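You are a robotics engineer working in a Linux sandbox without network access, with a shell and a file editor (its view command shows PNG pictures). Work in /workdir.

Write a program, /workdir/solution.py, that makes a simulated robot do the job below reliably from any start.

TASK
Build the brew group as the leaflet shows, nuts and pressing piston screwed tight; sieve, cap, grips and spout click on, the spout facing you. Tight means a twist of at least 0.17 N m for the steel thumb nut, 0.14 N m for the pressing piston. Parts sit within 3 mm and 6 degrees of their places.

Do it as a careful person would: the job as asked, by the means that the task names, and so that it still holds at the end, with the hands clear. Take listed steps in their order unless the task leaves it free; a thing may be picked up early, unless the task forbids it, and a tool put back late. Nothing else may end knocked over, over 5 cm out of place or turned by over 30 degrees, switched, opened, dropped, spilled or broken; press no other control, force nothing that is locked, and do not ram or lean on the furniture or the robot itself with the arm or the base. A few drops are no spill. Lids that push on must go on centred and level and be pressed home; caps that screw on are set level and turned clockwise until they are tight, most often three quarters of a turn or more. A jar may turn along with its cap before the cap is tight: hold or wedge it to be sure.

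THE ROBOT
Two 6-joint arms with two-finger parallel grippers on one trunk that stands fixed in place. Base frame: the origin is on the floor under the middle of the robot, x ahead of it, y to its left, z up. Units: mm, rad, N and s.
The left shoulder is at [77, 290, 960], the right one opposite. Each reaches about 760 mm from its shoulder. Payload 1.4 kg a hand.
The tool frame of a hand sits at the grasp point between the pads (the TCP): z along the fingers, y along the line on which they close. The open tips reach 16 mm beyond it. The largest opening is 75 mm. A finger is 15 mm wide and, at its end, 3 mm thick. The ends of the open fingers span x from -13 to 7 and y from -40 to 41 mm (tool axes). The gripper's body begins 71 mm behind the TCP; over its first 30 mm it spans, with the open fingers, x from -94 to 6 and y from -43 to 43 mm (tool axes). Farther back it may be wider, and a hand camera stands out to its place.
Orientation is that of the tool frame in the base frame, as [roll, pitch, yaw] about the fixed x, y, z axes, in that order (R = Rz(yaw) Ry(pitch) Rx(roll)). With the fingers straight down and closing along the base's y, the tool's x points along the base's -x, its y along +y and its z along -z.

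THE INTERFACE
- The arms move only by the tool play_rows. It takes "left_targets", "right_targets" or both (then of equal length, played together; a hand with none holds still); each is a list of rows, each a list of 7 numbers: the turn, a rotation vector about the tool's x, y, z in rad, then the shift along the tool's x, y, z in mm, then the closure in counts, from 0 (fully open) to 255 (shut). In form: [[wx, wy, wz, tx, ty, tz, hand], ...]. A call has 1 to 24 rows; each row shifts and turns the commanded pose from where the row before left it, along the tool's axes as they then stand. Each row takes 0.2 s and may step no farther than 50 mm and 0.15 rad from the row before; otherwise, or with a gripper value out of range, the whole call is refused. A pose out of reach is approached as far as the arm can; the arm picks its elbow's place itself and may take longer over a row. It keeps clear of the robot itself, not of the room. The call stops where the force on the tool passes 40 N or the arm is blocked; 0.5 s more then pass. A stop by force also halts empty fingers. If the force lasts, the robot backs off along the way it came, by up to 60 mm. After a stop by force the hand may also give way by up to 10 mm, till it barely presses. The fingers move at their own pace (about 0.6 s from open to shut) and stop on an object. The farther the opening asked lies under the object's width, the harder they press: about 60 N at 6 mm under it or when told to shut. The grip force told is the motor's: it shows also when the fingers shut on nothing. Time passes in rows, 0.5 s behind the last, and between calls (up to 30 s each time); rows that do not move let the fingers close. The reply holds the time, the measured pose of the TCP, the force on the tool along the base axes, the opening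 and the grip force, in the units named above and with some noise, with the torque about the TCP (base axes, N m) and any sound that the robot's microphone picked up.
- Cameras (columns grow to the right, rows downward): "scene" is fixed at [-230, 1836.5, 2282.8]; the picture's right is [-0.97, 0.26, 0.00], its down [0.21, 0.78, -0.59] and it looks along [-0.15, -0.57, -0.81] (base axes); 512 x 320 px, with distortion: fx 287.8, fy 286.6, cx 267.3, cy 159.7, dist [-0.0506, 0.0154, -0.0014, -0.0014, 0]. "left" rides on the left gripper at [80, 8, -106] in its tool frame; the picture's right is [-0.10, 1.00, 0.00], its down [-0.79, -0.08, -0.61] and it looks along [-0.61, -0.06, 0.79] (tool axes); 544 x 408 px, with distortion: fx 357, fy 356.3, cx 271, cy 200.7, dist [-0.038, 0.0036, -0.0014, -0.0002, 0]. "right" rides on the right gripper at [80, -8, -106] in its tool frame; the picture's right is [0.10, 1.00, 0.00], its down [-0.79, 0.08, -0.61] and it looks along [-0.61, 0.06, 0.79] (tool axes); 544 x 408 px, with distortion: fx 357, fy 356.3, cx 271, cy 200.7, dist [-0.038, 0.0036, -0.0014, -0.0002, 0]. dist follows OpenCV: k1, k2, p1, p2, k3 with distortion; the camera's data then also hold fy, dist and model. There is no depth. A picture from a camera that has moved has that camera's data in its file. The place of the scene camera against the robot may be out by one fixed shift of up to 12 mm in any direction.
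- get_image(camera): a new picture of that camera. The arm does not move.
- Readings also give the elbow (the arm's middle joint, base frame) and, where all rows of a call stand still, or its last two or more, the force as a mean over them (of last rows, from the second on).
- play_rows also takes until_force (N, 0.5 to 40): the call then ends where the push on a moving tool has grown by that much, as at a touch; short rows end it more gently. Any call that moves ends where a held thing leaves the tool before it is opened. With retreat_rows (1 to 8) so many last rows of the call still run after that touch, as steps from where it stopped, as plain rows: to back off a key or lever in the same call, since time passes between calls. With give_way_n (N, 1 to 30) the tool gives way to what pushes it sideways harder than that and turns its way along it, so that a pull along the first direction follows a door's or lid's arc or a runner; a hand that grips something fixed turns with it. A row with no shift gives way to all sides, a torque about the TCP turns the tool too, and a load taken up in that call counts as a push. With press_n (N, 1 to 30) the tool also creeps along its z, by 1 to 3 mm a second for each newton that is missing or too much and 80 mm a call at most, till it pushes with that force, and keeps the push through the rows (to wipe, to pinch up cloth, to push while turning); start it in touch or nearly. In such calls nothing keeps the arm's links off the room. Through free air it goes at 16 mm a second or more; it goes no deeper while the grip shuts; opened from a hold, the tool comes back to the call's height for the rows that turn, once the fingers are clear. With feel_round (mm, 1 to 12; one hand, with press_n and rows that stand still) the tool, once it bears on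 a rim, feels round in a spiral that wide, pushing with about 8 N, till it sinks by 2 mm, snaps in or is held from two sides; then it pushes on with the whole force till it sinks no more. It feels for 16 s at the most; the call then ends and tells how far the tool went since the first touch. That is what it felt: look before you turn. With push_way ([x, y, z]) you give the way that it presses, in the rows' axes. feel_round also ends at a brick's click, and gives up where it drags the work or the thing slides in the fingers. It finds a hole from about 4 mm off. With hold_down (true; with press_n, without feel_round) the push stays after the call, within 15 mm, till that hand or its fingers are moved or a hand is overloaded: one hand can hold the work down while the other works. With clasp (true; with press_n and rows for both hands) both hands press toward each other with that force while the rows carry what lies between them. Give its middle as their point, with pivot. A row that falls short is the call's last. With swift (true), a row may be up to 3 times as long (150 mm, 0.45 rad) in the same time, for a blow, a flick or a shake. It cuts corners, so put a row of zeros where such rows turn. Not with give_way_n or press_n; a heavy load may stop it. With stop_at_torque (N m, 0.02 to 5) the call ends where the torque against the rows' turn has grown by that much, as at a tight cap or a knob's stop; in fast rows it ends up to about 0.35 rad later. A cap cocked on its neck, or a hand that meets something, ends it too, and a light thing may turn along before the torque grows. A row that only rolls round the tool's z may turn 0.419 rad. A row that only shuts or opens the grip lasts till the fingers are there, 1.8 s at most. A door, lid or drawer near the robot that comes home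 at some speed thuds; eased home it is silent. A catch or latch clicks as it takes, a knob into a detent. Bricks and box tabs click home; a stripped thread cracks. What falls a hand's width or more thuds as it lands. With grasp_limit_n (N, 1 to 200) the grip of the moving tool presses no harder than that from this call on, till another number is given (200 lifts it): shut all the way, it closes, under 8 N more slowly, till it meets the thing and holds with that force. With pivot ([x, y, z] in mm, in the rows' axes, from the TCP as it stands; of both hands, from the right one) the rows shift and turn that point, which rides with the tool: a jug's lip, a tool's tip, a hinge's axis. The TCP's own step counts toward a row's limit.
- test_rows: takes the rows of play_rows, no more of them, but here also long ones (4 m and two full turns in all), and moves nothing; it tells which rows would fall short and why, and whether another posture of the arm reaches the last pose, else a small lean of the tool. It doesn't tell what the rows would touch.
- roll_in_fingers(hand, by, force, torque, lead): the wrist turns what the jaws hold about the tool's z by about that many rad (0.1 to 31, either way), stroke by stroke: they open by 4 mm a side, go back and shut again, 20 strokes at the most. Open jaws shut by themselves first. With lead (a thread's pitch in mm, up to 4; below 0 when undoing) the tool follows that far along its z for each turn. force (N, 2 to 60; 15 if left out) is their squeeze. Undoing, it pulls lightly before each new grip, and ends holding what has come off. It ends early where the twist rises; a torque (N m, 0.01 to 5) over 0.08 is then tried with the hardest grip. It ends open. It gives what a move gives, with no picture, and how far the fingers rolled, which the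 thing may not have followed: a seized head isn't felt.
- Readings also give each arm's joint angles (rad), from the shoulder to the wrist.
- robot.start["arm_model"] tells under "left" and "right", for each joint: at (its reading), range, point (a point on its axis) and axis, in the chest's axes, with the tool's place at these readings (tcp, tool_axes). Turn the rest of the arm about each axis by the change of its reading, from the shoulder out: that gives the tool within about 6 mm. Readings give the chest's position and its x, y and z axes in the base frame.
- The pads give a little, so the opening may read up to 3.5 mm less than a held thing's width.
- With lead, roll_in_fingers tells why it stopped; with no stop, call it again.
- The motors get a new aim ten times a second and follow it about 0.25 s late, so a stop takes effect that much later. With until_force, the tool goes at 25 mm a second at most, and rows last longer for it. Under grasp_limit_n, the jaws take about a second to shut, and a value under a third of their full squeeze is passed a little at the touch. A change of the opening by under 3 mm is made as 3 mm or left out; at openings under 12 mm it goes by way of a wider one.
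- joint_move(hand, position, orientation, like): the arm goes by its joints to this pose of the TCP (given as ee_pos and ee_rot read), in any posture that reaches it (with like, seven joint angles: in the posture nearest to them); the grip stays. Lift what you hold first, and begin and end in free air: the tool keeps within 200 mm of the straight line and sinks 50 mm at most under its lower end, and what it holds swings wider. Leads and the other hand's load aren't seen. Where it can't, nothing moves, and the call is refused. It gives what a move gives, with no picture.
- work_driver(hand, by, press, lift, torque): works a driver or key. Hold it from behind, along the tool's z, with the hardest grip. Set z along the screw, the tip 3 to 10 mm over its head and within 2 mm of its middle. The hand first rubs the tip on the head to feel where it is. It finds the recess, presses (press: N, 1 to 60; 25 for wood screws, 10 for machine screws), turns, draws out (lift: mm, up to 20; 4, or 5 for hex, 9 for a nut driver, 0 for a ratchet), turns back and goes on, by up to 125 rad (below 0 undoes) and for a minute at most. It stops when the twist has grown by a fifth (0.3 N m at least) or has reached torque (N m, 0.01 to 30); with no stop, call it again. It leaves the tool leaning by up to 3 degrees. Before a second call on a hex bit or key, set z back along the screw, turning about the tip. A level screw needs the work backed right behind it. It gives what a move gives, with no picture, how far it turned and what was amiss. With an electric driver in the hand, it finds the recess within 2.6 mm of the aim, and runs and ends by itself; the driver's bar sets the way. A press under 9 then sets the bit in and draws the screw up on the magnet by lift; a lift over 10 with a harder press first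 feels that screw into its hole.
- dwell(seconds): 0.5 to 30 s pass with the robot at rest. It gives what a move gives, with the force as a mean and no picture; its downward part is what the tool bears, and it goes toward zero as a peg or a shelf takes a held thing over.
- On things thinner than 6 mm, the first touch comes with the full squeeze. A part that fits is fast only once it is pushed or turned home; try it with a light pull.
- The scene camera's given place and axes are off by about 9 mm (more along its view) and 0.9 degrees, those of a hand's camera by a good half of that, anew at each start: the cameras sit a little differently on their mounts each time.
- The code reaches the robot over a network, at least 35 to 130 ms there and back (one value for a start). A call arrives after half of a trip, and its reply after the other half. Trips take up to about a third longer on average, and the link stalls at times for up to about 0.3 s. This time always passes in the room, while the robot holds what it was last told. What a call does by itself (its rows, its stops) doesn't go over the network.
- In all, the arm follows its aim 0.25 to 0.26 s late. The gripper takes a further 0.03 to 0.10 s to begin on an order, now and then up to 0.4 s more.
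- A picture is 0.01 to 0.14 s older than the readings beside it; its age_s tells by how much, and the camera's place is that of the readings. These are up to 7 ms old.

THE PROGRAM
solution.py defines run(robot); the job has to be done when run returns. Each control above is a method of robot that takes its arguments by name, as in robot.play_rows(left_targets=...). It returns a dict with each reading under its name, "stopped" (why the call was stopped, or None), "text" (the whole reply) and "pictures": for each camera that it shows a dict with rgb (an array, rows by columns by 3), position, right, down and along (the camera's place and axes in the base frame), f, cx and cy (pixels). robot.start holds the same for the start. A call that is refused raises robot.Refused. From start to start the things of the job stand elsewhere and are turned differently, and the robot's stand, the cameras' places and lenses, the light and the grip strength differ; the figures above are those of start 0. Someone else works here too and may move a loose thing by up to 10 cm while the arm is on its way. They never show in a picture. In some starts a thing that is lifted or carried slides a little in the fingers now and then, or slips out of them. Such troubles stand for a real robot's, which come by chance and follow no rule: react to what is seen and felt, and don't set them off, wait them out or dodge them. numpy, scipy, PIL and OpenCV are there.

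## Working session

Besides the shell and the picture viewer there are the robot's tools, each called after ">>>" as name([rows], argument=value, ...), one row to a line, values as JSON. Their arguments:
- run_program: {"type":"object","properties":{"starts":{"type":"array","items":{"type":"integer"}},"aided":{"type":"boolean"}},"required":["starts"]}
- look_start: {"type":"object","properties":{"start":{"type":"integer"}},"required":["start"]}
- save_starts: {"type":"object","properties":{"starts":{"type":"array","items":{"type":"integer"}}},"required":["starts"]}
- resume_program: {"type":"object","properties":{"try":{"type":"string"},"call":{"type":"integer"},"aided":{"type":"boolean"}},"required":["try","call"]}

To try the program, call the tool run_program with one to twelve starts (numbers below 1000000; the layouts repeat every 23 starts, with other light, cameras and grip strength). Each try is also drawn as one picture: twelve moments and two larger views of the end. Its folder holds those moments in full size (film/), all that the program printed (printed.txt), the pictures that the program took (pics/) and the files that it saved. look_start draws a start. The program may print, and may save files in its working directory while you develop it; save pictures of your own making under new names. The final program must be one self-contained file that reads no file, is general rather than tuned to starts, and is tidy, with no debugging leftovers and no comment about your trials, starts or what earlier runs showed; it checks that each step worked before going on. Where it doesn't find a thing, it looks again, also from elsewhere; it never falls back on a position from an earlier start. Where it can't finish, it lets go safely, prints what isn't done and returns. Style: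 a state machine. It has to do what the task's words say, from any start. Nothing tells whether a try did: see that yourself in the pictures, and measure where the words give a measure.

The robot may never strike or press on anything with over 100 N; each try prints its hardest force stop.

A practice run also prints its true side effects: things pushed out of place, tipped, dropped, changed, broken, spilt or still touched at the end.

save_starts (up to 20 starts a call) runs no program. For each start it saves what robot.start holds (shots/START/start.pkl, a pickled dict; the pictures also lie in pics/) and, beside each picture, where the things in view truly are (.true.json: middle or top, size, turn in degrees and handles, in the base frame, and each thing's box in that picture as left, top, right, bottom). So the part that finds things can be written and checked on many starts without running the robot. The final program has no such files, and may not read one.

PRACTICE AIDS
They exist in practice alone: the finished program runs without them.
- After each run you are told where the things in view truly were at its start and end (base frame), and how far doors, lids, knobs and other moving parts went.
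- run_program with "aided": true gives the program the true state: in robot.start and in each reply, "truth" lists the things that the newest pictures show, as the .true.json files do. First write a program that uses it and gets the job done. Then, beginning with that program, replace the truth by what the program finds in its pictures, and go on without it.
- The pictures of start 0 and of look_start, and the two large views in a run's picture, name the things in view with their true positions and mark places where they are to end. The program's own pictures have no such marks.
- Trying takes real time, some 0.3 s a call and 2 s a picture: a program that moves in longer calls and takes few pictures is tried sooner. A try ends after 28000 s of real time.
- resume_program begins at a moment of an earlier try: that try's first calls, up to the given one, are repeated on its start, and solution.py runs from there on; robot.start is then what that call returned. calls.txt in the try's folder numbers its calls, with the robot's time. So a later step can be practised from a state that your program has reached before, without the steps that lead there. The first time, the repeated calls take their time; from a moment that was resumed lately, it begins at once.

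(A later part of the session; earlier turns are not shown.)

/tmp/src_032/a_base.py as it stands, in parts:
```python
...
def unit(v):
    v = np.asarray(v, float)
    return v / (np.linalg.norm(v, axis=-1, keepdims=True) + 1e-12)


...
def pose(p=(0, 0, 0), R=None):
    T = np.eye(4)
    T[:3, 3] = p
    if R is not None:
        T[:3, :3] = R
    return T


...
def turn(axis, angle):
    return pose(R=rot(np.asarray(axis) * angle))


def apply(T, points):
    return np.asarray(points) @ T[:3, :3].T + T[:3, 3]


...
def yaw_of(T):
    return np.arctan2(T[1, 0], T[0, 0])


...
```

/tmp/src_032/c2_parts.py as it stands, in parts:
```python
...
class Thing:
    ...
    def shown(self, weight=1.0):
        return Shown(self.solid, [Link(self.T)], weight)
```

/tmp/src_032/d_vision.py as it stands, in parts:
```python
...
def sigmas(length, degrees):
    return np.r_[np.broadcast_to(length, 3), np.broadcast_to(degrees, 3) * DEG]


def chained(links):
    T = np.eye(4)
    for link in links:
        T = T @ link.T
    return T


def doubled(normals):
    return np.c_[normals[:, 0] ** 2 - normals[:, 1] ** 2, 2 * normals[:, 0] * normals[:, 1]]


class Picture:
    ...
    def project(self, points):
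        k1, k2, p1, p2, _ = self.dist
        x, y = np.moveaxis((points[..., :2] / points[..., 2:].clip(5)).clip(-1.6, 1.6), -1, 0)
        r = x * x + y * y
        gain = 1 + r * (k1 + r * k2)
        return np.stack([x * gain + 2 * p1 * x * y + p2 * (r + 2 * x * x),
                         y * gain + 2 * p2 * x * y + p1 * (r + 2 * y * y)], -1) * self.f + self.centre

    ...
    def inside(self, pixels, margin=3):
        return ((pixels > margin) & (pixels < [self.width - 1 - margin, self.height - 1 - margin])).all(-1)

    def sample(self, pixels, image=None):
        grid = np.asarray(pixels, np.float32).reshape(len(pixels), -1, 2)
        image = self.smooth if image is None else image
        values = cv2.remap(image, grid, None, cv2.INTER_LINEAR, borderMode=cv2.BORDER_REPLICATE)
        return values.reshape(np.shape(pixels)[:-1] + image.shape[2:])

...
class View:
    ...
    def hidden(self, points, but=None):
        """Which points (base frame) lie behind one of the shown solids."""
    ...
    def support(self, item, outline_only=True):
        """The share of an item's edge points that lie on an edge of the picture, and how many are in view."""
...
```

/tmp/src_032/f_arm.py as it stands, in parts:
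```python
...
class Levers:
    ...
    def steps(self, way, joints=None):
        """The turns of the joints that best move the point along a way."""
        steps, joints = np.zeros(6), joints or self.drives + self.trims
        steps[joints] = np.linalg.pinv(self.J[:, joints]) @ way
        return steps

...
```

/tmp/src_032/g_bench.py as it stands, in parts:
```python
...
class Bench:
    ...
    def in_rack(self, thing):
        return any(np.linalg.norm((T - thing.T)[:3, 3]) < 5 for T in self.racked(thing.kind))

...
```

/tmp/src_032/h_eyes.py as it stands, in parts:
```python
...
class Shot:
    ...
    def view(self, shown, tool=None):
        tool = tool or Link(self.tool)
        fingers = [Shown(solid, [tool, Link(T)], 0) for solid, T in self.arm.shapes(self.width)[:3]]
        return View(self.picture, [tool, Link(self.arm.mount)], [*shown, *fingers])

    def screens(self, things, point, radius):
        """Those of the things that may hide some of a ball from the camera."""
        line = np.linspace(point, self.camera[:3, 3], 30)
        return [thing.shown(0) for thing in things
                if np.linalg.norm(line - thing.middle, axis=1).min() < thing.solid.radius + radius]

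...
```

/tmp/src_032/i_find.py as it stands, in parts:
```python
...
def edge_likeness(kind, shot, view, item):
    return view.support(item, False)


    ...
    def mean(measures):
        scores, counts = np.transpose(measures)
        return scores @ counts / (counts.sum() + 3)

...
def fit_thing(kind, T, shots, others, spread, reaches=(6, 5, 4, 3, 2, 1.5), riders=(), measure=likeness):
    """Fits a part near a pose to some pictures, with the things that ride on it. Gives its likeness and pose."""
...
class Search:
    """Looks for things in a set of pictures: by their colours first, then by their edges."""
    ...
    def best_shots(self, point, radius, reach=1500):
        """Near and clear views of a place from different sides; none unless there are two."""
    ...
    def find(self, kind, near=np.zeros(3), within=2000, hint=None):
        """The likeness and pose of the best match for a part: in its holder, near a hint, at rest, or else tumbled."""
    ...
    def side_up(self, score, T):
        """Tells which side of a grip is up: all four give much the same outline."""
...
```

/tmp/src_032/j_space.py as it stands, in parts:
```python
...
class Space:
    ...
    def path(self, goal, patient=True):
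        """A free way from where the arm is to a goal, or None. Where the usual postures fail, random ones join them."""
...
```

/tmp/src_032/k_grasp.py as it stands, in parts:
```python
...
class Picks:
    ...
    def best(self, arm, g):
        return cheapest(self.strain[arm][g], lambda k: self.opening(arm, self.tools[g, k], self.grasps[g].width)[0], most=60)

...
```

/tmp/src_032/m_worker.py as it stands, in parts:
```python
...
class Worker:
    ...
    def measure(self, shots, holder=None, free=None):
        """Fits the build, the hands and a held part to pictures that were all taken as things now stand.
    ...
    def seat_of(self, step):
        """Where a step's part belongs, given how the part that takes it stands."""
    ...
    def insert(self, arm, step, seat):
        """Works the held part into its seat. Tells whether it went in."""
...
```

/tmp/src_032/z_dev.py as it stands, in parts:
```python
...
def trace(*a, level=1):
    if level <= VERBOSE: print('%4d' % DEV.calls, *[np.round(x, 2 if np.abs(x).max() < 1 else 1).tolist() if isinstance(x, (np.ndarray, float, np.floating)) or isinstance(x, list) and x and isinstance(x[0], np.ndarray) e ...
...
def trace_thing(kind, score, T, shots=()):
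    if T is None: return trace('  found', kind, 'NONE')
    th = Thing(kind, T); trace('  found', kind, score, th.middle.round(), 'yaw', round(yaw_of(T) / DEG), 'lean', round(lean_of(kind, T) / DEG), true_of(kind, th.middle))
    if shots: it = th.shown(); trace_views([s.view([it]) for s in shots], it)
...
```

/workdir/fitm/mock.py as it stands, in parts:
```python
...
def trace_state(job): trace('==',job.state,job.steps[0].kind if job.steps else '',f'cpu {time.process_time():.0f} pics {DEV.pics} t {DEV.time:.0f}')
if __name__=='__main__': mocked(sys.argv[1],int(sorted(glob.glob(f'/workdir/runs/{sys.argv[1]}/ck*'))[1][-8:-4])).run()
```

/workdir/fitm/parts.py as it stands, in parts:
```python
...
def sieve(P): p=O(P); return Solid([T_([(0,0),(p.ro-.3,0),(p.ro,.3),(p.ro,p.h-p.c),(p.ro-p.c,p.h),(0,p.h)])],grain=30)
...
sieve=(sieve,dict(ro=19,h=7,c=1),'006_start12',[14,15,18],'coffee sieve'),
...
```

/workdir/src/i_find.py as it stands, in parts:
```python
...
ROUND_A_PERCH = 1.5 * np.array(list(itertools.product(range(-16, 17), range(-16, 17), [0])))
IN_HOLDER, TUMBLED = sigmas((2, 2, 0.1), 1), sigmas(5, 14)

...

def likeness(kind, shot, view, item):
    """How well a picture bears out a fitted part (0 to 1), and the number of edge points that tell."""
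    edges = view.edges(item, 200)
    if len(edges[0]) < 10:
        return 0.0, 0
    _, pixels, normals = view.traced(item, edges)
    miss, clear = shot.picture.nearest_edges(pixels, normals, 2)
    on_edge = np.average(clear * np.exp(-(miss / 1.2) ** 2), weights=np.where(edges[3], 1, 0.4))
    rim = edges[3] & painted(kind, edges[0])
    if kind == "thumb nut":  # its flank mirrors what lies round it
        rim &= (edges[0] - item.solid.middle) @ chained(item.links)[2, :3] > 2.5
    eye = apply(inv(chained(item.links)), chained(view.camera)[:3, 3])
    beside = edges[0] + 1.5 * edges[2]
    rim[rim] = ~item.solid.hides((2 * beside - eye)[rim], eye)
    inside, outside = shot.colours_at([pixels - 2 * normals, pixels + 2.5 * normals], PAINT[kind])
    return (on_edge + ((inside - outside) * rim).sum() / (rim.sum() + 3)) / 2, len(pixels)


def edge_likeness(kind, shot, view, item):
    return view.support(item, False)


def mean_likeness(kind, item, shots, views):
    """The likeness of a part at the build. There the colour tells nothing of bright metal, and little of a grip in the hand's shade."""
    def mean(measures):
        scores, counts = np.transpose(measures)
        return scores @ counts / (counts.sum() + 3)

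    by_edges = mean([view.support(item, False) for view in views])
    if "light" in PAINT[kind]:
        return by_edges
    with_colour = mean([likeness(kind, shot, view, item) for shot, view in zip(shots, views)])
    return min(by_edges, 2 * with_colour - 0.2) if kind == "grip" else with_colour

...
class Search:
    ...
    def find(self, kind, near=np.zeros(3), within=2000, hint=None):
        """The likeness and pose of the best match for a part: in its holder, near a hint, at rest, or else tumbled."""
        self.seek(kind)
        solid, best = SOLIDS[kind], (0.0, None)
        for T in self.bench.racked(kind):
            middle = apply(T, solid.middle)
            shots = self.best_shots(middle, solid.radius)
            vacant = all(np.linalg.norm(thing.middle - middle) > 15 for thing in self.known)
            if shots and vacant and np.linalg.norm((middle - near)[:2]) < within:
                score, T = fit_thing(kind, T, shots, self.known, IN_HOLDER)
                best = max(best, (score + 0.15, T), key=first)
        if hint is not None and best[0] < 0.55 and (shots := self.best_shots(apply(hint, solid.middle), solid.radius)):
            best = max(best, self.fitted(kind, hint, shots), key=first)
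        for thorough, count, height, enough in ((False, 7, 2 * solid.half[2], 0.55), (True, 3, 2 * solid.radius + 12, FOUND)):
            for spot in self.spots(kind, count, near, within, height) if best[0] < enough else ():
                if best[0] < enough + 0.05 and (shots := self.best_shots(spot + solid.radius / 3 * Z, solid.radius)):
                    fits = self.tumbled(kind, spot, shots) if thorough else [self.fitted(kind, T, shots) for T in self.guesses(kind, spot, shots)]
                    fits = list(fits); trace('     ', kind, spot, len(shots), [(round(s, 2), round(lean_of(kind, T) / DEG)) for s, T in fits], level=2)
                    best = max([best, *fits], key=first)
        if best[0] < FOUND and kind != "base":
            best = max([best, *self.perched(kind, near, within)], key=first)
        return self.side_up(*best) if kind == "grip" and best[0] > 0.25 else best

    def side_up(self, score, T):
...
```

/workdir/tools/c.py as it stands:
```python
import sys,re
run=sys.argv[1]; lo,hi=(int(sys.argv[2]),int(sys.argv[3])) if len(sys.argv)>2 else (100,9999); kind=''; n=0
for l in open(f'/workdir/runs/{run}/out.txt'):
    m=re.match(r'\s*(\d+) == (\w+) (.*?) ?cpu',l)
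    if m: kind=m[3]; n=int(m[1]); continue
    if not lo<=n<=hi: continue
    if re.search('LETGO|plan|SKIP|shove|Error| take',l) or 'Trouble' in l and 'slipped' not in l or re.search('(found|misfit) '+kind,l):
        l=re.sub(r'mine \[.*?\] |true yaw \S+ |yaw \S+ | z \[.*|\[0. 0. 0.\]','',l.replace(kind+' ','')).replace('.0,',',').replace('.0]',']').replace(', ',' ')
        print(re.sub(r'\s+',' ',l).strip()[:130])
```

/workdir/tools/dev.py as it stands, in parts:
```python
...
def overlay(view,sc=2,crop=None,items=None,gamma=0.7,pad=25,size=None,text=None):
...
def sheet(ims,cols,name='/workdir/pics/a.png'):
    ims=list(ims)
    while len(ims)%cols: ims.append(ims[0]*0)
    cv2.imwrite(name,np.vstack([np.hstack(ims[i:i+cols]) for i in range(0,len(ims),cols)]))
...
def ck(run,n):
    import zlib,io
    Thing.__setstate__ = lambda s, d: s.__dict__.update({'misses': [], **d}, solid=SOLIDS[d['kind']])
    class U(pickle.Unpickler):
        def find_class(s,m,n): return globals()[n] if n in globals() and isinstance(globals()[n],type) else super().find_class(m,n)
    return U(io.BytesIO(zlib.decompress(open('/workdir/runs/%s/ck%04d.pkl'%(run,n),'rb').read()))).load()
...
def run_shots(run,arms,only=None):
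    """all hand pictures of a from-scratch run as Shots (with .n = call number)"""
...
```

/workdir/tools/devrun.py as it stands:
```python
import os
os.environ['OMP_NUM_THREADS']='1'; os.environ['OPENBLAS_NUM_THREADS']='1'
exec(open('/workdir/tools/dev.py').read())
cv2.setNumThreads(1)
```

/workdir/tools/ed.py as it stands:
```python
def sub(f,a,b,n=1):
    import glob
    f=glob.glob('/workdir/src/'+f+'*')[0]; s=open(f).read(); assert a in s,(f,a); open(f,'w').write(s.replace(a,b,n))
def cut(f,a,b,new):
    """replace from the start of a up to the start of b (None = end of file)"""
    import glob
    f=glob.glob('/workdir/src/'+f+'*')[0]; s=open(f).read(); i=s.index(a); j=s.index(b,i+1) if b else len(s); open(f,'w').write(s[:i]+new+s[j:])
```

```bash
cd /workdir; cat > fitm/tex.py <<'E'
exec(open('/workdir/tools/devrun.py').read())
import re
def pattern(kind, view, item):
    T, back = chained(item.links), inv(chained(view.camera))
    if kind=='spring':
        points = apply(T, np.outer(np.arange(3, 56.), Z)); points = points + 7 * unit(inv(back)[:3, 3] - points)
    else:
        g=np.array([(x,y,0) for x in range(-10,11,1) for y in range(-10,11,1) if np.hypot(x,y)<10.5]); points=apply(T,g+[0,0,5.7])
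    pixels = view.picture.project(apply(back, points))
    seen = view.picture.inside(pixels) & ~view.hidden(points, item)
    field = view.picture.sample(pixels, view.picture.field(0))
    along = unit(view.picture.project(apply(back, points + T[:3, 2])) - pixels)
    grey=view.picture.sample(pixels).mean(1)
    if not seen.any(): return None
    if kind=='spring': return round(float((field*doubled(along)).sum(1)[seen].mean()),2), int(seen.sum()), int(np.linalg.norm(inv(back)[:3,3]-points[0]))
    f2=view.picture.sample(pixels, view.picture.field(2.5))
    return round(float(np.linalg.norm(field,axis=1)[seen].mean()),2), round(float((np.linalg.norm(field,axis=1)-np.linalg.norm(f2,axis=1))[seen].mean()),2), int(seen.sum()), int(np.linalg.norm(inv(back)[:3,3]-points[0]))
def cks(run): return sorted(int(f[-8:-4]) for f in glob.glob(f'/workdir/runs/{run}/ck*.pkl'))
def go(run,kind,lo,hi,T,label):
    job=ck(run,max(n for n in cks(run) if n<=lo)); w=job.worker
    if T is None: T=w.seat_of(job.steps[0])
    shots=run_shots(run,w.arms,only=range(lo,hi+1)); th=Thing(kind,T)
    others=[t for t in w.bench.things if t is not job.thing]
    out=[]
    for s in shots:
        it=th.shown(); out.append(pattern(kind,s.view([it]+s.screens(others,th.middle,30)),it))
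    print(run,kind,label,out)
def lying(kind,m,yaw,lean): return pose(m)@turn(Z,yaw*DEG)@turn(X,lean*DEG)@pose(-SOLIDS[kind].middle)
j=ck('032_start97',950); go('032_start97','spring',934,988,j.thing.T,'lying')
j=ck('032_start92',902); go('032_start92','spring',849,916,j.thing.T,'lying')
go('032_start97','spring',909,917,None,'on rod')
go('032_start92','spring',746,750,None,'on rod')
go('032_start92','spring',765,849,None,'bare')
go('032_start92','sieve',430,440,lying('sieve',(380,348,751),0,180),'down')
go('032_start92','sieve',464,533,lying('sieve',(372,350,751),0,0),'down as up')
go('032_start105','sieve',404,412,lying('sieve',(509,175,743),0,0),'up')
go('032_start105','sieve',213,251,lying('sieve',(385,439,758),0,0),'up rack')
go('032_start110','sieve',184,222,lying('sieve',(340,427,758),0,0),'up rack')
E
python3 fitm/tex.py; grep "found sieve" runs/032_start97/out.txt | cut -c1-130
```

```text
032_start97 spring lying [(-0.45, 53, 295), (-0.2, 53, 212), (0.05, 53, 211), (0.08, 53, 331), (0.03, 53, 199), (0.15, 53, 329), (0.07, 53, 210), None, (0.06, 53, 440), (0.08, 53, 452), None, None, (0.08, 53, 305), (0.03, 53, 335), None, None, None, None, None, None, None, None, (-0.86, 10, 668), None, (0.25, 35, 375)]
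032_start92 spring lying [(-0.35, 53, 378), (0.07, 53, 344), None, (-0.14, 53, 397), (0.26, 53, 164), (0.09, 53, 328), (0.11, 53, 171), None, (-0.25, 53, 497), (0.11, 53, 531), None, None, (0.32, 53, 364), (-0.08, 53, 374), None, None, None, None, None, None, None, None, (-0.46, 53, 636), (-0.05, 53, 487), (0.26, 27, 359), (0.3, 53, 193), (0.21, 53, 174), (-0.21, 53, 328), (0.29, 53, 194), (0.05, 53, 299), (-0.01, 53, 170)]
032_start97 spring on rod [(0.32, 50, 272), (0.25, 53, 236), (0.35, 48, 335), (0.21, 51, 231), (-0.06, 50, 430)]
032_start92 spring on rod [(0.4, 53, 243), (0.41, 38, 332), (0.37, 53, 232)]
032_start92 spring bare [(-0.61, 53, 250), (-0.09, 53, 231), (-0.51, 38, 264), (-0.67, 53, 341), (-0.5, 36, 330), None, (-0.56, 36, 330), (-0.54, 53, 247), (-0.13, 40, 346), None, (-0.3, 36, 335), None, (-0.24, 36, 335), (-0.21, 53, 246), (-0.44, 53, 355), (-0.42, 53, 229), (-0.15, 50, 291), (-0.34, 53, 243), (-0.63, 40, 274), None, (-0.62, 38, 268), (-0.35, 53, 245), (-0.67, 41, 275), None, (-0.51, 38, 264), (-0.15, 53, 238), (-0.34, 45, 283)]
032_start92 sieve down [(0.31, 0.06, 349, 184), (0.07, -0.02, 349, 191), (0.09, -0.0, 349, 301), (0.22, 0.04, 349, 179)]
032_start92 sieve down as up [(0.28, 0.04, 349, 307), (0.11, -0.0, 349, 218), (0.74, 0.46, 11, 439), (0.14, -0.0, 349, 363), (0.11, -0.0, 349, 387), None, None, None, (0.16, 0.01, 349, 294), None, None, (0.39, 0.2, 349, 902), None, None, None, None, (0.38, 0.13, 349, 734), (0.4, 0.22, 349, 795), None, (0.26, 0.08, 349, 449), (0.19, 0.06, 349, 178), (0.12, 0.01, 349, 213), (0.06, 0.0, 349, 303), (0.22, 0.04, 349, 179), (0.18, 0.05, 349, 176), (0.12, 0.01, 349, 211), (0.06, 0.0, 349, 303), (0.18, 0.02, 349, 179), (0.17, 0.04, 349, 177), (0.11, 0.01, 349, 213), (0.07, 0.0, 349, 301)]
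032_start105 sieve up [(0.28, 0.25, 349, 178), (0.3, 0.26, 349, 182)]
032_start105 sieve up rack [None, None, None, None, None, None, None, None, None, None, None, None, None, None, None, None, None, None, None]
032_start110 sieve up rack [None, None, None, None, None, None, None, None, None, None, None, None, None, None, None, None, None, None, None]
  42   found sieve 0.78 [338.0, 527.0, 758.0] yaw 0 lean 0 off [1.7, 2.4, 0.4] true yaw -90.0 tilt 0
  67   found sieve 0.8 [338.0, 527.0, 758.0] yaw 0 lean 0 off [1.6, 1.9, 0.5] true yaw -90.0 tilt 0
 439   found sieve 0.78 [338.0, 528.0, 758.0] yaw 0 lean 0 off [2.0, 1.9, 0.4] true yaw -90.0 tilt 0
 461   found sieve 0.42 [423.0, 206.0, 755.0] yaw 180 lean 180 off [0.8, 0.8, 0.1] true yaw 55.0 tilt 180
 478   found sieve 0.43 [508.0, 208.0, 743.0] yaw 175 lean 180 off [1.7, 1.5, 0.4] true yaw 52.0 tilt 180
 495   found sieve 0.48 [510.0, 208.0, 743.0] yaw 5 lean 0 off [1.3, 1.3, 0.5] true yaw 41.0 tilt 180
 616   found sieve 0.44 [504.0, 56.0, 743.0] yaw -5 lean 0 off [1.4, 1.6, 0.4] true yaw 18.0 tilt 180
```

```bash
cd /workdir; python3 - <<'E'
s=open('fitm/tex.py').read()
s=s.replace("round(float((field*doubled(along)).sum(1)[seen].mean()),2)","round(float(((field*doubled(along)).sum(1)+np.linalg.norm(field,axis=1))[seen].mean()),2)")
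s=s.replace("if t is not job.thing]","if t is not job.thing and not (t.kind==kind=='sieve')]").replace("print(run,kind,label,out)","print(run,kind,label,[o for o in out if o and o[-1]<460])")
s+='''
go('032_start97','sieve',470,495,lying('sieve',(509,208,743),0,0),'down')
go('032_start97','sieve',610,616,lying('sieve',(504,56,743),0,0),'down')
for st,m in ((20,(380,479,758)),(21,(370,323,758)),(22,(318,492,758)),(35,(400,341,759)),(65,(427,388,758)),(69,(335,442,759)),(72,(388,477,759)),(76,(390,477,759)),(80,(414,467,758))):
    run='031_start%d'%st; job=ck(run,cks(run)[1]); w=job.worker; th=[t for t in w.loose if t.kind=='sieve'][0]
    sp=[t for t in w.loose if t.kind=='spring'][0]
    for th in th,sp:
      out=[]
      for s in run_shots(run,w.arms,only=range(70)):
        it=th.shown(); out.append(pattern(th.kind,s.view([it]+s.screens([t for t in w.bench.things if t is not th],th.middle,30)),it))
      print(st,th.kind,[(o[-3],o[-1]) for o in out if o and o[-1]<460 and o[-2]>40])
'''
open('fitm/tex.py','w').write(s)
E
python3 fitm/tex.py
```

```text
032_start97 spring lying [(0.1, 53, 295), (0.05, 53, 212), (0.18, 53, 211), (0.18, 53, 331), (0.1, 53, 199), (0.33, 53, 329), (0.18, 53, 210), (0.25, 53, 440), (0.21, 53, 452), (0.19, 53, 305), (0.17, 53, 335), (0.51, 35, 375)]
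032_start92 spring lying [(0.1, 53, 378), (0.31, 53, 344), (0.34, 53, 397), (0.63, 53, 164), (0.49, 53, 328), (0.4, 53, 171), (0.7, 53, 364), (0.35, 53, 374), (0.61, 27, 359), (0.67, 53, 193), (0.52, 53, 174), (0.12, 53, 328), (0.68, 53, 194), (0.35, 53, 299), (0.3, 53, 170)]
032_start97 spring on rod [(0.82, 50, 272), (0.62, 53, 236), (0.78, 48, 335), (0.63, 51, 231), (0.38, 50, 430)]
032_start92 spring on rod [(0.84, 53, 243), (0.86, 38, 332), (0.82, 53, 232)]
032_start92 spring bare [(0.04, 53, 250), (0.03, 53, 231), (0.1, 38, 264), (0.01, 53, 341), (0.03, 36, 330), (0.03, 36, 330), (0.02, 53, 247), (0.05, 40, 346), (0.01, 36, 335), (0.01, 36, 335), (0.01, 53, 246), (0.1, 53, 355), (0.01, 53, 229), (0.05, 50, 291), (0.01, 53, 243), (0.08, 40, 274), (0.01, 38, 268), (0.01, 53, 245), (0.06, 41, 275), (0.04, 38, 264), (0.01, 53, 238), (0.08, 45, 283)]
032_start92 sieve down [(0.31, 0.06, 349, 184), (0.07, -0.02, 349, 191), (0.09, -0.0, 349, 301), (0.22, 0.04, 349, 179)]
032_start92 sieve down as up [(0.28, 0.04, 349, 307), (0.11, -0.0, 349, 218), (0.74, 0.46, 11, 439), (0.14, -0.0, 349, 363), (0.11, -0.0, 349, 387), (0.16, 0.01, 349, 294), (0.26, 0.08, 349, 449), (0.19, 0.06, 349, 178), (0.12, 0.01, 349, 213), (0.06, 0.0, 349, 303), (0.22, 0.04, 349, 179), (0.18, 0.05, 349, 176), (0.12, 0.01, 349, 211), (0.06, 0.0, 349, 303), (0.18, 0.02, 349, 179), (0.17, 0.04, 349, 177), (0.11, 0.01, 349, 213), (0.07, 0.0, 349, 301)]
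032_start105 sieve up [(0.28, 0.25, 349, 178), (0.3, 0.26, 349, 182)]
032_start105 sieve up rack [(0.27, 0.13, 212, 397), (0.31, 0.2, 349, 336), (0.33, 0.23, 349, 342), (0.32, 0.26, 349, 326)]
032_start110 sieve up rack [(0.16, 0.11, 349, 391), (0.32, 0.26, 349, 310), (0.33, 0.23, 349, 319), (0.32, 0.25, 349, 333)]
032_start97 sieve down [(0.26, 0.03, 349, 181), (0.13, 0.01, 349, 181), (0.23, 0.03, 349, 177), (0.24, 0.03, 349, 182), (0.1, 0.01, 349, 181)]
032_start97 sieve down [(0.13, 0.04, 349, 178), (0.24, 0.03, 349, 182)]
20 sieve [(0.16, 373), (0.27, 307), (0.29, 307), (0.21, 349), (0.21, 175), (-0.01, 329)]
20 spring [(0.39, 453), (0.52, 384), (0.61, 370), (0.74, 303), (0.85, 287), (0.59, 239), (0.78, 214), (0.91, 327)]
21 sieve [(0.07, 439), (0.15, 362), (0.1, 401), (0.31, 284), (0.11, 425), (0.21, 176)]
21 spring [(0.6, 423), (0.68, 285), (0.75, 338), (0.86, 247), (0.82, 219), (0.84, 321)]
22 sieve [(0.1, 340), (0.28, 277), (0.11, 377), (0.15, 176), (0.14, 412)]
22 spring [(0.47, 411), (0.42, 342), (0.46, 344), (0.27, 310), (0.81, 290), (0.79, 375)]
35 sieve [(0.1, 438), (0.14, 363), (0.11, 391), (0.3, 287), (0.21, 177), (0.14, 306)]
35 spring [(0.45, 421), (0.52, 422), (0.57, 357), (0.72, 286), (0.66, 347), (0.86, 252)]
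65 sieve [(0.11, 444), (0.16, 371), (0.18, 381), (0.29, 307), (0.26, 313), (0.23, 177), (0.25, 282), (0.11, 311)]
65 spring [(0.49, 437), (0.43, 306), (0.55, 365), (0.61, 306), (0.59, 379)]
69 sieve [(0.13, 376), (0.23, 304), (0.23, 325), (0.21, 349), (0.18, 176), (-0.09, 388)]
69 spring [(0.25, 453), (0.37, 379), (0.38, 385), (0.53, 321), (0.82, 288), (0.63, 363)]
72 sieve [(0.19, 378), (0.26, 311), (0.29, 312), (0.24, 339), (0.22, 176), (-0.03, 339)]
72 spring [(0.58, 391), (0.48, 378), (0.76, 296), (0.84, 288), (0.65, 233), (0.79, 249), (0.39, 335)]
76 sieve [(0.15, 365), (0.27, 297), (0.29, 299), (0.24, 335), (0.21, 178), (-0.04, 400)]
76 spring [(0.38, 449), (0.6, 377), (0.46, 366), (0.75, 291), (0.82, 290), (0.62, 196), (0.88, 278), (0.85, 380)]
80 sieve [(0.13, 386), (0.19, 325), (0.22, 314), (0.19, 342), (0.21, 175), (-0.04, 329)]
80 spring [(0.45, 309), (0.58, 291), (0.94, 287), (0.82, 238), (0.7, 212), (0.78, 328)]
```

```bash
cd /workdir; python3 - <<'E'
import sys; sys.path.insert(0,'tools')
from ed import *
sub('i_','''IN_HOLDER, TUMBLED =''','''PATTERNED = {"spring": np.array([(x, y, z) for x, y in ((3.5, 3.5), (3.5, -3.5), (-3.5, 3.5), (-3.5, -3.5)) for z in range(3, 56)]),
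             "sieve": np.array([(x, y, 5.7) for x in range(-10, 11) for y in range(-10, 11) if np.hypot(x, y) < 10.5])}
IN_HOLDER, TUMBLED =''')
sub('i_','''def likeness(kind, shot, view, item):''','''def pattern(kind, view, item):
    """How clearly a picture shows the coils of a spring, or the holes in the top of the sieve."""
    T, camera, picture = chained(item.links), chained(view.camera), view.picture
    points = apply(T, PATTERNED[kind])
    pixels, higher = [picture.project(apply(inv(camera), points + rise * T[:3, 2])) for rise in (0, 1)]
    seen = picture.inside(pixels) & ~view.hidden(points + 12 * unit(camera[:3, 3] - points), item)
    sharp = picture.sample(pixels, picture.field(0))
    if kind == "spring":
        plain = -(sharp * doubled(unit(higher - pixels))).sum(1)
    else:
        plain = np.linalg.norm(picture.sample(pixels, picture.field(2.5)), axis=1)
    return (np.linalg.norm(sharp, axis=1) - plain) @ seen / (seen.sum() + 20)


def likeness(kind, shot, view, item):''')
s=open('fitm/tex.py').read()
i=s.index('def pattern'); j=s.index('def cks')
s=s[:i]+'''_p=pattern
def pattern(kind,view,item):
    v=_p(kind,view,item); return (round(float(v),2),99,int(np.linalg.norm(chained(view.camera)[:3,3]-chained(item.links)[:3,3]))) if v else None
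'''+s[j:]
s=s.replace("[o for o in out if o and o[-1]<460]","[(o[0],o[-1]) for o in out if o and o[-1]<460]")
open('fitm/tex.py','w').write(s)
E
python3 fitm/tex.py | cut -c1-330 | head -18
```

```text
032_start97 spring lying [(0.13, 305), (0.07, 222), (0.16, 221), (0.19, 340), (0.09, 207), (0.26, 339), (0.17, 219), (0.19, 449), (0.1, 315), (0.12, 344), (0.43, 384)]
032_start92 spring lying [(0.19, 388), (0.15, 353), (0.32, 405), (0.55, 168), (0.26, 337), (0.5, 177), (0.26, 369), (0.26, 379), (0.27, 368), (0.53, 200), (0.59, 180), (0.14, 337), (0.47, 202), (0.55, 305), (0.26, 175)]
032_start97 spring on rod [(0.42, 281), (0.31, 246), (0.5, 343), (0.35, 240), (0.23, 439)]
032_start92 spring on rod [(0.37, 252), (0.53, 341), (0.44, 241)]
032_start92 spring bare [(0.06, 259), (0.03, 240), (0.07, 272), (0.03, 350), (0.13, 338), (0.07, 230), (0.11, 338), (0.05, 257), (0.04, 354), (0.16, 256), (0.02, 343), (0.09, 236), (0.05, 343), (0.09, 255), (0.13, 364), (0.04, 238), (0.06, 300), (0.07, 252), (0.08, 282), (0.19, 269), (0.16, 276), (0.08, 254), (0.07, 283), (0.11,
032_start92 sieve down [(0.05, 183), (-0.02, 184), (-0.0, 301), (0.04, 180)]
032_start92 sieve down as up [(0.03, 311), (-0.0, 219), (0.16, 444), (-0.0, 369), (-0.0, 389), (0.01, 302), (0.07, 455), (0.06, 186), (0.01, 223), (0.0, 306), (0.03, 184), (0.05, 185), (0.01, 221), (0.0, 306), (0.02, 184), (0.04, 185), (0.01, 222), (0.0, 304)]
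032_start105 sieve up [(0.24, 187), (0.24, 188)]
032_start105 sieve up rack [(0.12, 403), (0.18, 344), (0.22, 346), (0.24, 331)]
032_start110 sieve up rack [(0.11, 397), (0.25, 318), (0.22, 323), (0.24, 335)]
032_start97 sieve down [(0.03, 190), (0.01, 188), (0.03, 186), (0.03, 190), (0.01, 187)]
032_start97 sieve down [(0.04, 185), (0.03, 190)]
20 sieve [(0.15, 381), (0.25, 316), (0.27, 311), (0.2, 353), (0.19, 183), (-0.01, 337)]
20 spring [(0.26, 393), (0.32, 379), (0.34, 313), (0.16, 271), (0.56, 295), (0.42, 249), (0.46, 223), (0.56, 335)]
21 sieve [(0.06, 444), (0.14, 368), (0.09, 403), (0.29, 292), (0.1, 432), (0.2, 182)]
21 spring [(0.16, 421), (0.25, 432), (0.28, 364), (0.33, 294), (0.41, 347), (0.16, 453), (0.61, 255), (0.5, 228), (0.22, 336), (0.5, 329)]
22 sieve [(0.09, 347), (0.25, 285), (0.13, 300), (0.11, 379), (0.14, 185), (0.12, 419)]
22 spring [(0.26, 420), (0.25, 351), (0.28, 353), (0.23, 320), (0.5, 298), (0.38, 275), (0.01, 167), (0.43, 384)]
```

```bash
cd /workdir; cat > /tmp/a.py <<'E'
exec(open('/workdir/tools/devrun.py').read())
j=ck('032_start97',950); th=j.thing; ims=[]
for run,n,lo,hi in (('032_start97',950,936,950),('032_start92',902,903,916)):
  j=ck(run,n); th=j.thing
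  for s in run_shots(run,j.worker.arms,only=range(lo,hi+1))[:5]:
    it=th.shown(); v=s.view([it]); ims.append(overlay(v,crop=it,size=300,items=[],pad=8,text=str(np.round(likeness('spring',s,v,it),2))+str(np.round(v.support(it,False)[0],2))))
sheet(ims,5)
E
python3 /tmp/a.py
```

```text
(no output)
```

View /workdir/pics/a.png

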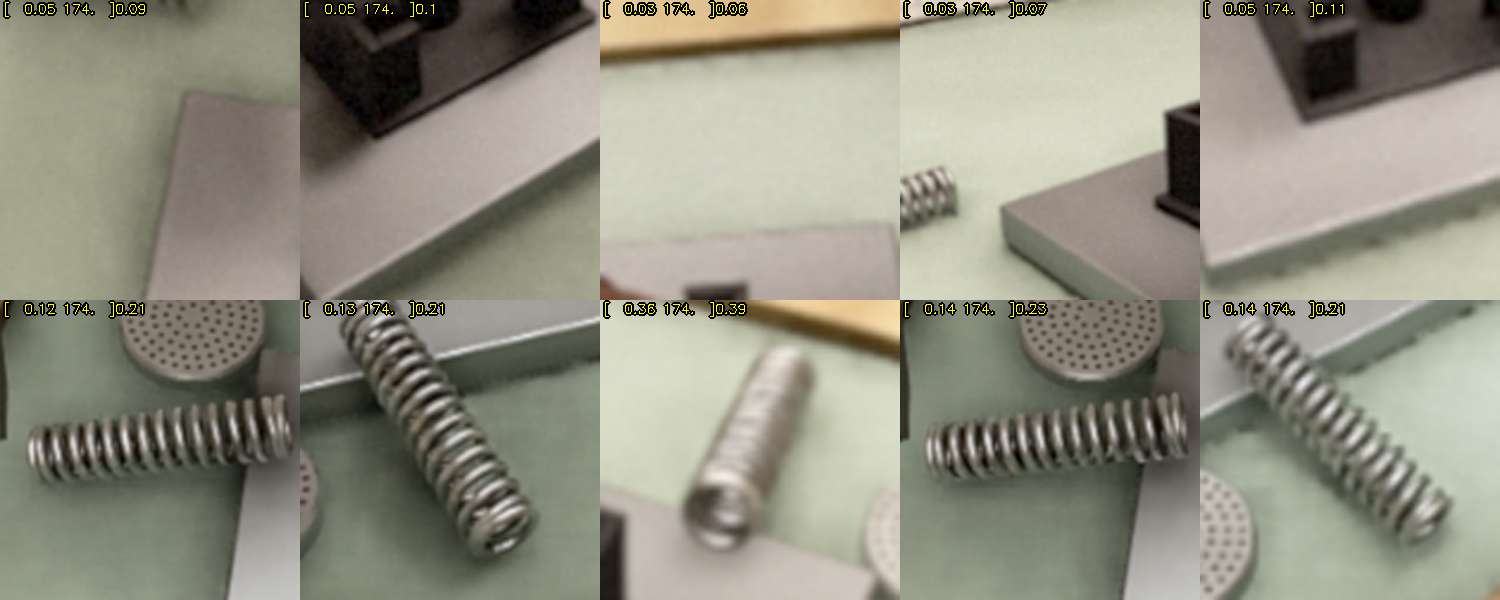

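```bash
cd /workdir; python3 - <<'E'
import sys; sys.path.insert(0,'tools')
from ed import *
cut('i_','PATTERNED = {"spring"','             "sieve"','PATTERNED = {"spring": np.outer(range(3, 56), Z),\n')
sub('i_','@ seen / (seen.sum() + 20)','@ seen / (seen.sum() + len(seen) / 10)')
sub('i_','''    return (on_edge + ((inside - outside) * rim).sum() / (rim.sum() + 3)) / 2, len(pixels)''',
'''    coiled = 0.4 * pattern(kind, view, item) - 0.06 if kind == "spring" else 0
    return (on_edge + ((inside - outside) * rim).sum() / (rim.sum() + 3)) / 2 + coiled, len(pixels)''')
sub('i_','''def edge_likeness(kind, shot, view, item):
    return view.support(item, False)''','''def edge_likeness(kind, shot, view, item):
    score, count = view.support(item, False)
    return score + (0.5 * pattern(kind, view, item) - 0.25 if kind == "spring" else 0), count''')
sub('i_','''    def mean(measures):
        scores, counts = np.transpose(measures)
        return scores @ counts / (counts.sum() + 3)

    by_edges = mean([view.support(item, False) for view in views])
    if "light" in PAINT[kind]:
        return by_edges
    with_colour = mean([likeness(kind, shot, view, item) for shot, view in zip(shots, views)])
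    return min(by_edges, 2 * with_colour - 0.2) if kind == "grip" else with_colour''','''    def mean(measure):
        scores, counts = np.transpose([measure(kind, shot, view, item) for shot, view in zip(shots, views)])
        return scores @ counts / (counts.sum() + 3)

    if "light" in PAINT[kind]:
        return mean(edge_likeness)
    return min(mean(edge_likeness), 2 * mean(likeness) - 0.2) if kind == "grip" else mean(likeness)''')
sub('i_','''        return self.side_up(*best) if kind == "grip" and best[0] > 0.25 else best
''','''        if best[0] > 0.25 and kind in ("grip", "sieve"):
            return self.side_up(*best) if kind == "grip" else self.face_up(*best)
        return best

    def face_up(self, score, T):
        """Tells which way up the sieve lies: the holes show on its top alone."""
        middle, sieve = SOLIDS["sieve"].middle, Thing("sieve", T)
        item, up = sieve.shown(), np.sign(T[2, 2]) * T[:3, 2]
        shots = [shot for shot in self.best_shots(sieve.middle, sieve.solid.radius)
                 if unit(shot.camera[:3, 3] - sieve.middle) @ up > 0.55 and np.linalg.norm(shot.camera[:3, 3] - sieve.middle) < 340]
        holes = [pattern("sieve", shot.view(shot.screens(self.known, sieve.middle, 20)), item) for shot in shots]
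        trace('   holes', np.array(holes + [0]), T[2, 2], level=2)
        if holes and not self.bench.in_rack(sieve) and (max(holes) > 0.1) != (T[2, 2] > 0):
            T = fit_thing("sieve", T @ pose(middle) @ turn(X, np.pi) @ pose(-middle), shots, self.known, sigmas(0.3, 0.5), (2, 1.5))[1]
        return score, T
''')
E
cat > fitm/tex2.py <<'E'
exec(open('/workdir/tools/devrun.py').read())
def cks(run): return sorted(int(f[-8:-4]) for f in glob.glob(f'/workdir/runs/{run}/ck*.pkl'))
def go(run,kind,lo,hi,near,within=60):
    job=ck(run,max(n for n in cks(run) if n<=lo)); w=job.worker
    shots=run_shots(run,w.arms,only=range(lo,hi+1)); others=[t for t in w.bench.things if t is not job.thing]
    t=time.time(); s,T=Search(w.bench,shots,others).find(kind,np.array(near,float),within)
    print(run,lo,hi,len(shots),round(time.time()-t,1),end=' '); trace_thing(kind,s,T)
if __name__=='__main__':
  for lo,hi in ((935,939),(935,942),(940,950)): go('032_start97','spring',lo,hi,(467,260,750))
  go('032_start97','spring',951,988,(467,260,750),2000)
  for lo,hi in ((850,857),(855,864),(903,906),(903,912)): go('032_start92','spring',lo,hi,(410,155,750),160)
  for lo,hi in ((408,412),(430,435),(460,467),(506,509),(506,511),(516,520)): go('032_start92','sieve',lo,hi,(385,300,750),160)
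  for lo,hi in ((490,495),(610,616)): go('032_start97','sieve',lo,hi,(505,130,750),160)
  for lo,hi in ((388,393),(404,410)): go('032_start105','sieve',lo,hi,(455,200,750),160)
E
python3 fitm/tex2.py; python3 tools/c.py 032_start105 600 1100 | head -70
```

```text
032_start97 935 939 2 0.4    0   found spring 0.42 [466.0, 260.0, 747.0] yaw 178 lean 90 no truth
032_start97 935 942 3 0.4    0   found spring 0.42 [466.0, 260.0, 747.0] yaw -2 lean 90 no truth
032_start97 940 950 4 0.6    0   found spring 0.43 [467.0, 260.0, 747.0] yaw 177 lean 90 no truth
032_start97 951 988 18 2.3    0   found spring 0.44 [466.0, 260.0, 747.0] yaw 177 lean 90 no truth
032_start92 850 857 3 7.5    0   found spring 0.35 [410.0, 156.0, 747.0] yaw -166 lean 90 no truth
032_start92 855 864 5 15.6    0   found spring 0.4 [409.0, 155.0, 753.0] yaw 7 lean 76 no truth
032_start92 903 906 2 7.5    0   found spring 0.22 [415.0, 197.0, 785.0] yaw -5 lean 5 no truth
032_start92 903 912 4 13.3    0   found spring 0.37 [409.0, 157.0, 753.0] yaw 9 lean 75 no truth
032_start92 408 412 2 1.0    0   found sieve 0.51 [394.0, 261.0, 751.0] yaw 5 lean 180 no truth
032_start92 430 435 2 6.5    0   found sieve 0.37 [380.0, 347.0, 751.0] yaw -180 lean 180 no truth
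032_start92 460 467 4 8.0    0   found sieve 0.36 [372.0, 350.0, 751.0] yaw 101 lean 179 no truth
032_start92 506 509 2 6.9    0   found sieve 0.4 [372.0, 350.0, 751.0] yaw 0 lean 180 no truth
032_start92 506 511 3 1.8    0   found sieve 0.46 [372.0, 350.0, 751.0] yaw -5 lean 180 no truth
032_start92 516 520 2 6.6    0   found sieve 0.37 [372.0, 350.0, 751.0] yaw -5 lean 180 no truth
032_start97 490 495 2 0.7    0   found sieve 0.48 [510.0, 208.0, 743.0] yaw 5 lean 180 no truth
032_start97 610 616 2 0.3    0   found sieve 0.44 [504.0, 55.0, 743.0] yaw -5 lean 180 no truth
032_start105 388 393 3 2.1    0   found sieve 0.54 [410.0, 233.0, 762.0] yaw 11 lean 40 no truth
032_start105 404 410 2 0.9    0   found sieve 0.45 [509.0, 175.0, 743.0] yaw 0 lean 0 no truth
614 misfit 0.34 [2.7 -2.3 0.8 -0.1 -0.3 0] true [39 0.4 91] tilt 0
618 misfit 0.42 [1.2 2.6 7.3 0.2 -0 0.4] true [39 0.4 91] tilt 0
626 misfit 0.42 [0.2 3.6 6.5 0.3 -0.5 0.4] true [39 0.4 91] tilt 0
630 misfit 0.42 [0.4 2.8 6.9 -0.5 -0.9 0.4] true [39 0.4 91] tilt 0
641 misfit 0.39 [0.6 3.1 9 -0.1 -0.2 0.3] true [39 0.4 91] tilt 0
645 misfit 0.4 [-0.7 4 7.6 -0.4 0 0.3] true [39 0.4 91] tilt 0
654 misfit 0.4 [0.5 3.6 7.2 0.1 -0.9 0.3] true [39 0.4 91] tilt 0
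658 misfit 0.38 [0.5 3.3 8.6 0.1 -0.1 0.4] true [39 0.4 91] tilt 0
671 misfit 0.36 [0.4 3.3 8 0.2 0.1 0.4] true [40 0.4 91] tilt 0
675 misfit 0.42 [3.8 1.5 7.7 -0 -0.1 0.3] true [40 0.4 91] tilt 0
684 misfit 0.41 [5.6 0.7 4.6 -0 -0 0.3] true [40 0.4 91] tilt 0
688 misfit 0.28 [-4.5 1.4 7.4 -1.9 5.5 0.4] true [40 0.4 91] tilt 0
692 misfit 0.41 [3.7 1.2 7.9 -0.2 -0.1 0.2] true [40 0.4 91] tilt 0
701 misfit 0.4 [5.2 0.7 6.1 0.4 -0 0.2] true [40 0.4 91] tilt 0
705 misfit 0.28 [-4.2 1.4 8 -2 5.3 0.3] true [40 0.4 91] tilt 0
709 misfit 0.45 [3.9 1.4 8.2 -0 -0.3 0.2] true [40 0.4 91] tilt 0
717 misfit 0.44 [5.4 0.6 11.2 0.1 -0.2 0.2] true [40 0.4 91] tilt 0
721 misfit 0.38 [0.7 3.2 7.3 0 0 0.3] true [40 0.4 91] tilt 0
721 plan seat 1.7 left pick30 put30 w6+20
724 take left 0.72 [-0.09 -0.26 -0.47]
728 LETGO present
740 misfit 0.32 [1.5 -6.7 -8.5 -0.4 -2.7 -1.7] true [34.7 95.3 10] tilt 98
745 misfit 0.41 [6.3 -3.7 -4 -1.4 -2 0] true [34.7 95.3 10] tilt 98
750 misfit 0.33 [3.8 -0.4 7.7 9.4 -10.8 -2.4] true [34.7 95.3 10] tilt 98
Trouble: matmul: Input operand 0 does not have enough dimensions (has 0 gufunc core with signature (n?,k),(k,m?)->(n?,m?) requires
759 misfit 0.26 [7.1 -1.2 0.2 5.5 -13.7 1.4] true [34.7 95.3 10] tilt 98
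763 misfit 0.26 [1.5 -11.3 17 6.7 -25.4 1.2] true [34.7 95.3 10] tilt 98
767 misfit 0.3 [7.7 -1.5 4.3 17.9 -22.5 -3.6] true [34.7 95.3 10] tilt 98
Trouble: matmul: Input operand 0 does not have enough dimensions (has 0 gufunc core with signature (n?,k),(k,m?)->(n?,m?) requires
778 misfit 0.45 [6.1 -2.4 -9.2 20 -24.4 -4] true [34.7 95.3 10] tilt 98
782 misfit 0.34 [8.2 -7.8 6.3 28 -24.6 -1.7] true [34.7 95.3 10] tilt 98
786 misfit 0.38 [7.3 0.6 -10 26.6 -34.3 -7.4] true [34.7 95.3 10] tilt 98
791 found 0.29 [446 9 758] lean 88 off [-20.7 -2.6 7.7] tilt 98
794 found 0.44 [468 15 747] lean 85 off [1.3 3.3 -3.4] tilt 98
796 found 0.61 [626 -81 743] lean 89 off [159.2 -92.6 -6.9] tilt 98
799 found 0.43 [468 12 742] lean 90 off [0.8 0.2 -7.7] tilt 98
802 found 0.38 [467 13 743] lean 89 off [0.3 0.9 -7.5] tilt 98
802 plan bench 10.7 left pick9 put0 w52+20 [456. 530. 743.]
805 take left 0.51 [1.2 1 0.6]
823 found 0.57 [417 562 743] lean 90 off [-0.4 2.3 0.1] tilt 90
823 plan seat 5.3 left pick30 put60 w52+20
825 take left 0.4 [0.4 1 -9.7]
829 found 0.69 [418 563 743] lean 90 off [0.6 3.4 0.1] tilt 90
829 plan seat 5.4 left pick30 put60 w52+20
831 take left 0.59 [2.8 0.1 -6.5]
871 misfit 0.72 [-2.9 -2 0.6 -1.6 2.6 0.5] true [57 -0 69] tilt 180
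876 misfit 0.74 [0.43 0.04 0.33 0.18 -0.33 0.35] true [57 -0 69] tilt 180
880 found 0.66 [577 360 801] lean 0 off [5 0.6 -0] tilt 0
880 plan seat 1.7 left pick30 put30 w6+20
883 take left 0.89 [-2.3 1.2 -1.8]
891 LETGO present
903 misfit 0.26 [3.1 -9 8.9 2.2 -4.9 -4.1] true [-46.6 74.4 36] tilt 102
908 misfit 0.33 [-0.6 8.8 4.6 16.4 2.7 -13.5] true [-46.6 74.4 36] tilt 102
912 misfit 0.32 [3.9 -9 5.8 2 2.6 -2.9] true [-46.6 74.4 36] tilt 102
920 misfit 0.35 [7.7 -10.5 -0.1 0.3 0.2 -3.2] true [-46.6 74.4 36] tilt 102
924 misfit 0.24 [4.4 -10.8 4.9 2.6 3.5 8.7] true [-46.6 74.4 36] tilt 102
928 misfit 0.32 [14.2 -19.3 16.3 4.6 5.6 7.9] true [57 -0 69] tilt 180
939 misfit 0.26 [5.7 -17.8 15.9 5 11.4 21] true [57 -0 69] tilt 180
943 misfit 0.22 [19.9 -15.2 16.8 4.3 -2.2 2.2] true [57 -0 69] tilt 180
947 misfit 0.22 [13.2 -12.3 14.1 9.5 5.7 8.7] true [57 -0 69] tilt 180
952 found 0.33 [339 71 753] lean 90 off [-32.2 78 -55.8] tilt 180
955 found 0.44 [450 93 774] lean 82 off [1.3 -0.7 -2.1] tilt 102
957 found 0.51 [624 -82 743] lean 90 off [156.6 -93.6 -7] tilt 98
960 found 0.18 [655 -168 810] lean 4 off [187.6 -179.8 59.8] tilt 98
964 found 0.29 [637 -55 743] lean 90 off [169.6 -67.5 -6.9] tilt 98
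1003 found 0.39 [627 -73 745] lean 76 off [160.3 -85.2 -4.9] tilt 98
1007 found 0.46 [624 -80 753] lean 84 off [156.9 -92.4 2.5] tilt 98
1007 plan bench 8.6 left pick46 put30 w52+20 [601. 122. 743.]
1010 take left 0.34 [0 6.1 -0.1]
1023 found 0.53 [651 -54 746] lean 87 off [184.2 -66.3 -3.9] tilt 98
```

```bash
cd /workdir; cat > /tmp/a.py <<'E'
exec(open('/workdir/tools/devrun.py').read())
j=ck('032_start105',786)
for t in j.worker.bench.things: print(t.kind,t.middle.round(), round(yaw_of(t.T)/DEG))
E
python3 /tmp/a.py; python3 - <<'E'
import cv2,numpy as np
a=[cv2.imread('/workdir/runs/032_start105/v%04d.jpg'%n) for n in (796,957)]
w=max(x.shape[1] for x in a); cv2.imwrite('/workdir/pics/a.png',np.vstack([cv2.copyMakeBorder(x,0,0,0,w-x.shape[1],0) for x in a]))
E
```

```text
base [374.  50. 810.] -92
ejector piston [374.  50. 777.] -2
head plate [ 636. -100.  756.] 117
cylinder [373.  51. 803.] -92
side frame [575. 362. 801.] 91
side frame [353.  17. 783.] 71
pressing piston [ 465. -302.  778.] -4
sieve [374.  51. 799.] 13
spring [378.  88. 838.] 38
spring [373.  10. 829.] 43
piston ring [374.  49. 792.] -92
thumb nut [ 494. -206.  755.] -7
thumb nut [ 497. -137.  755.] -7
cap [ 332. -299.  753.] 90
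grip [ 649. -238.  755.] 79
grip [ 398. -304.  755.] 87
spout [ 335. -213.  749.] -5
plunger [ 640. -317.  763.] -5
```

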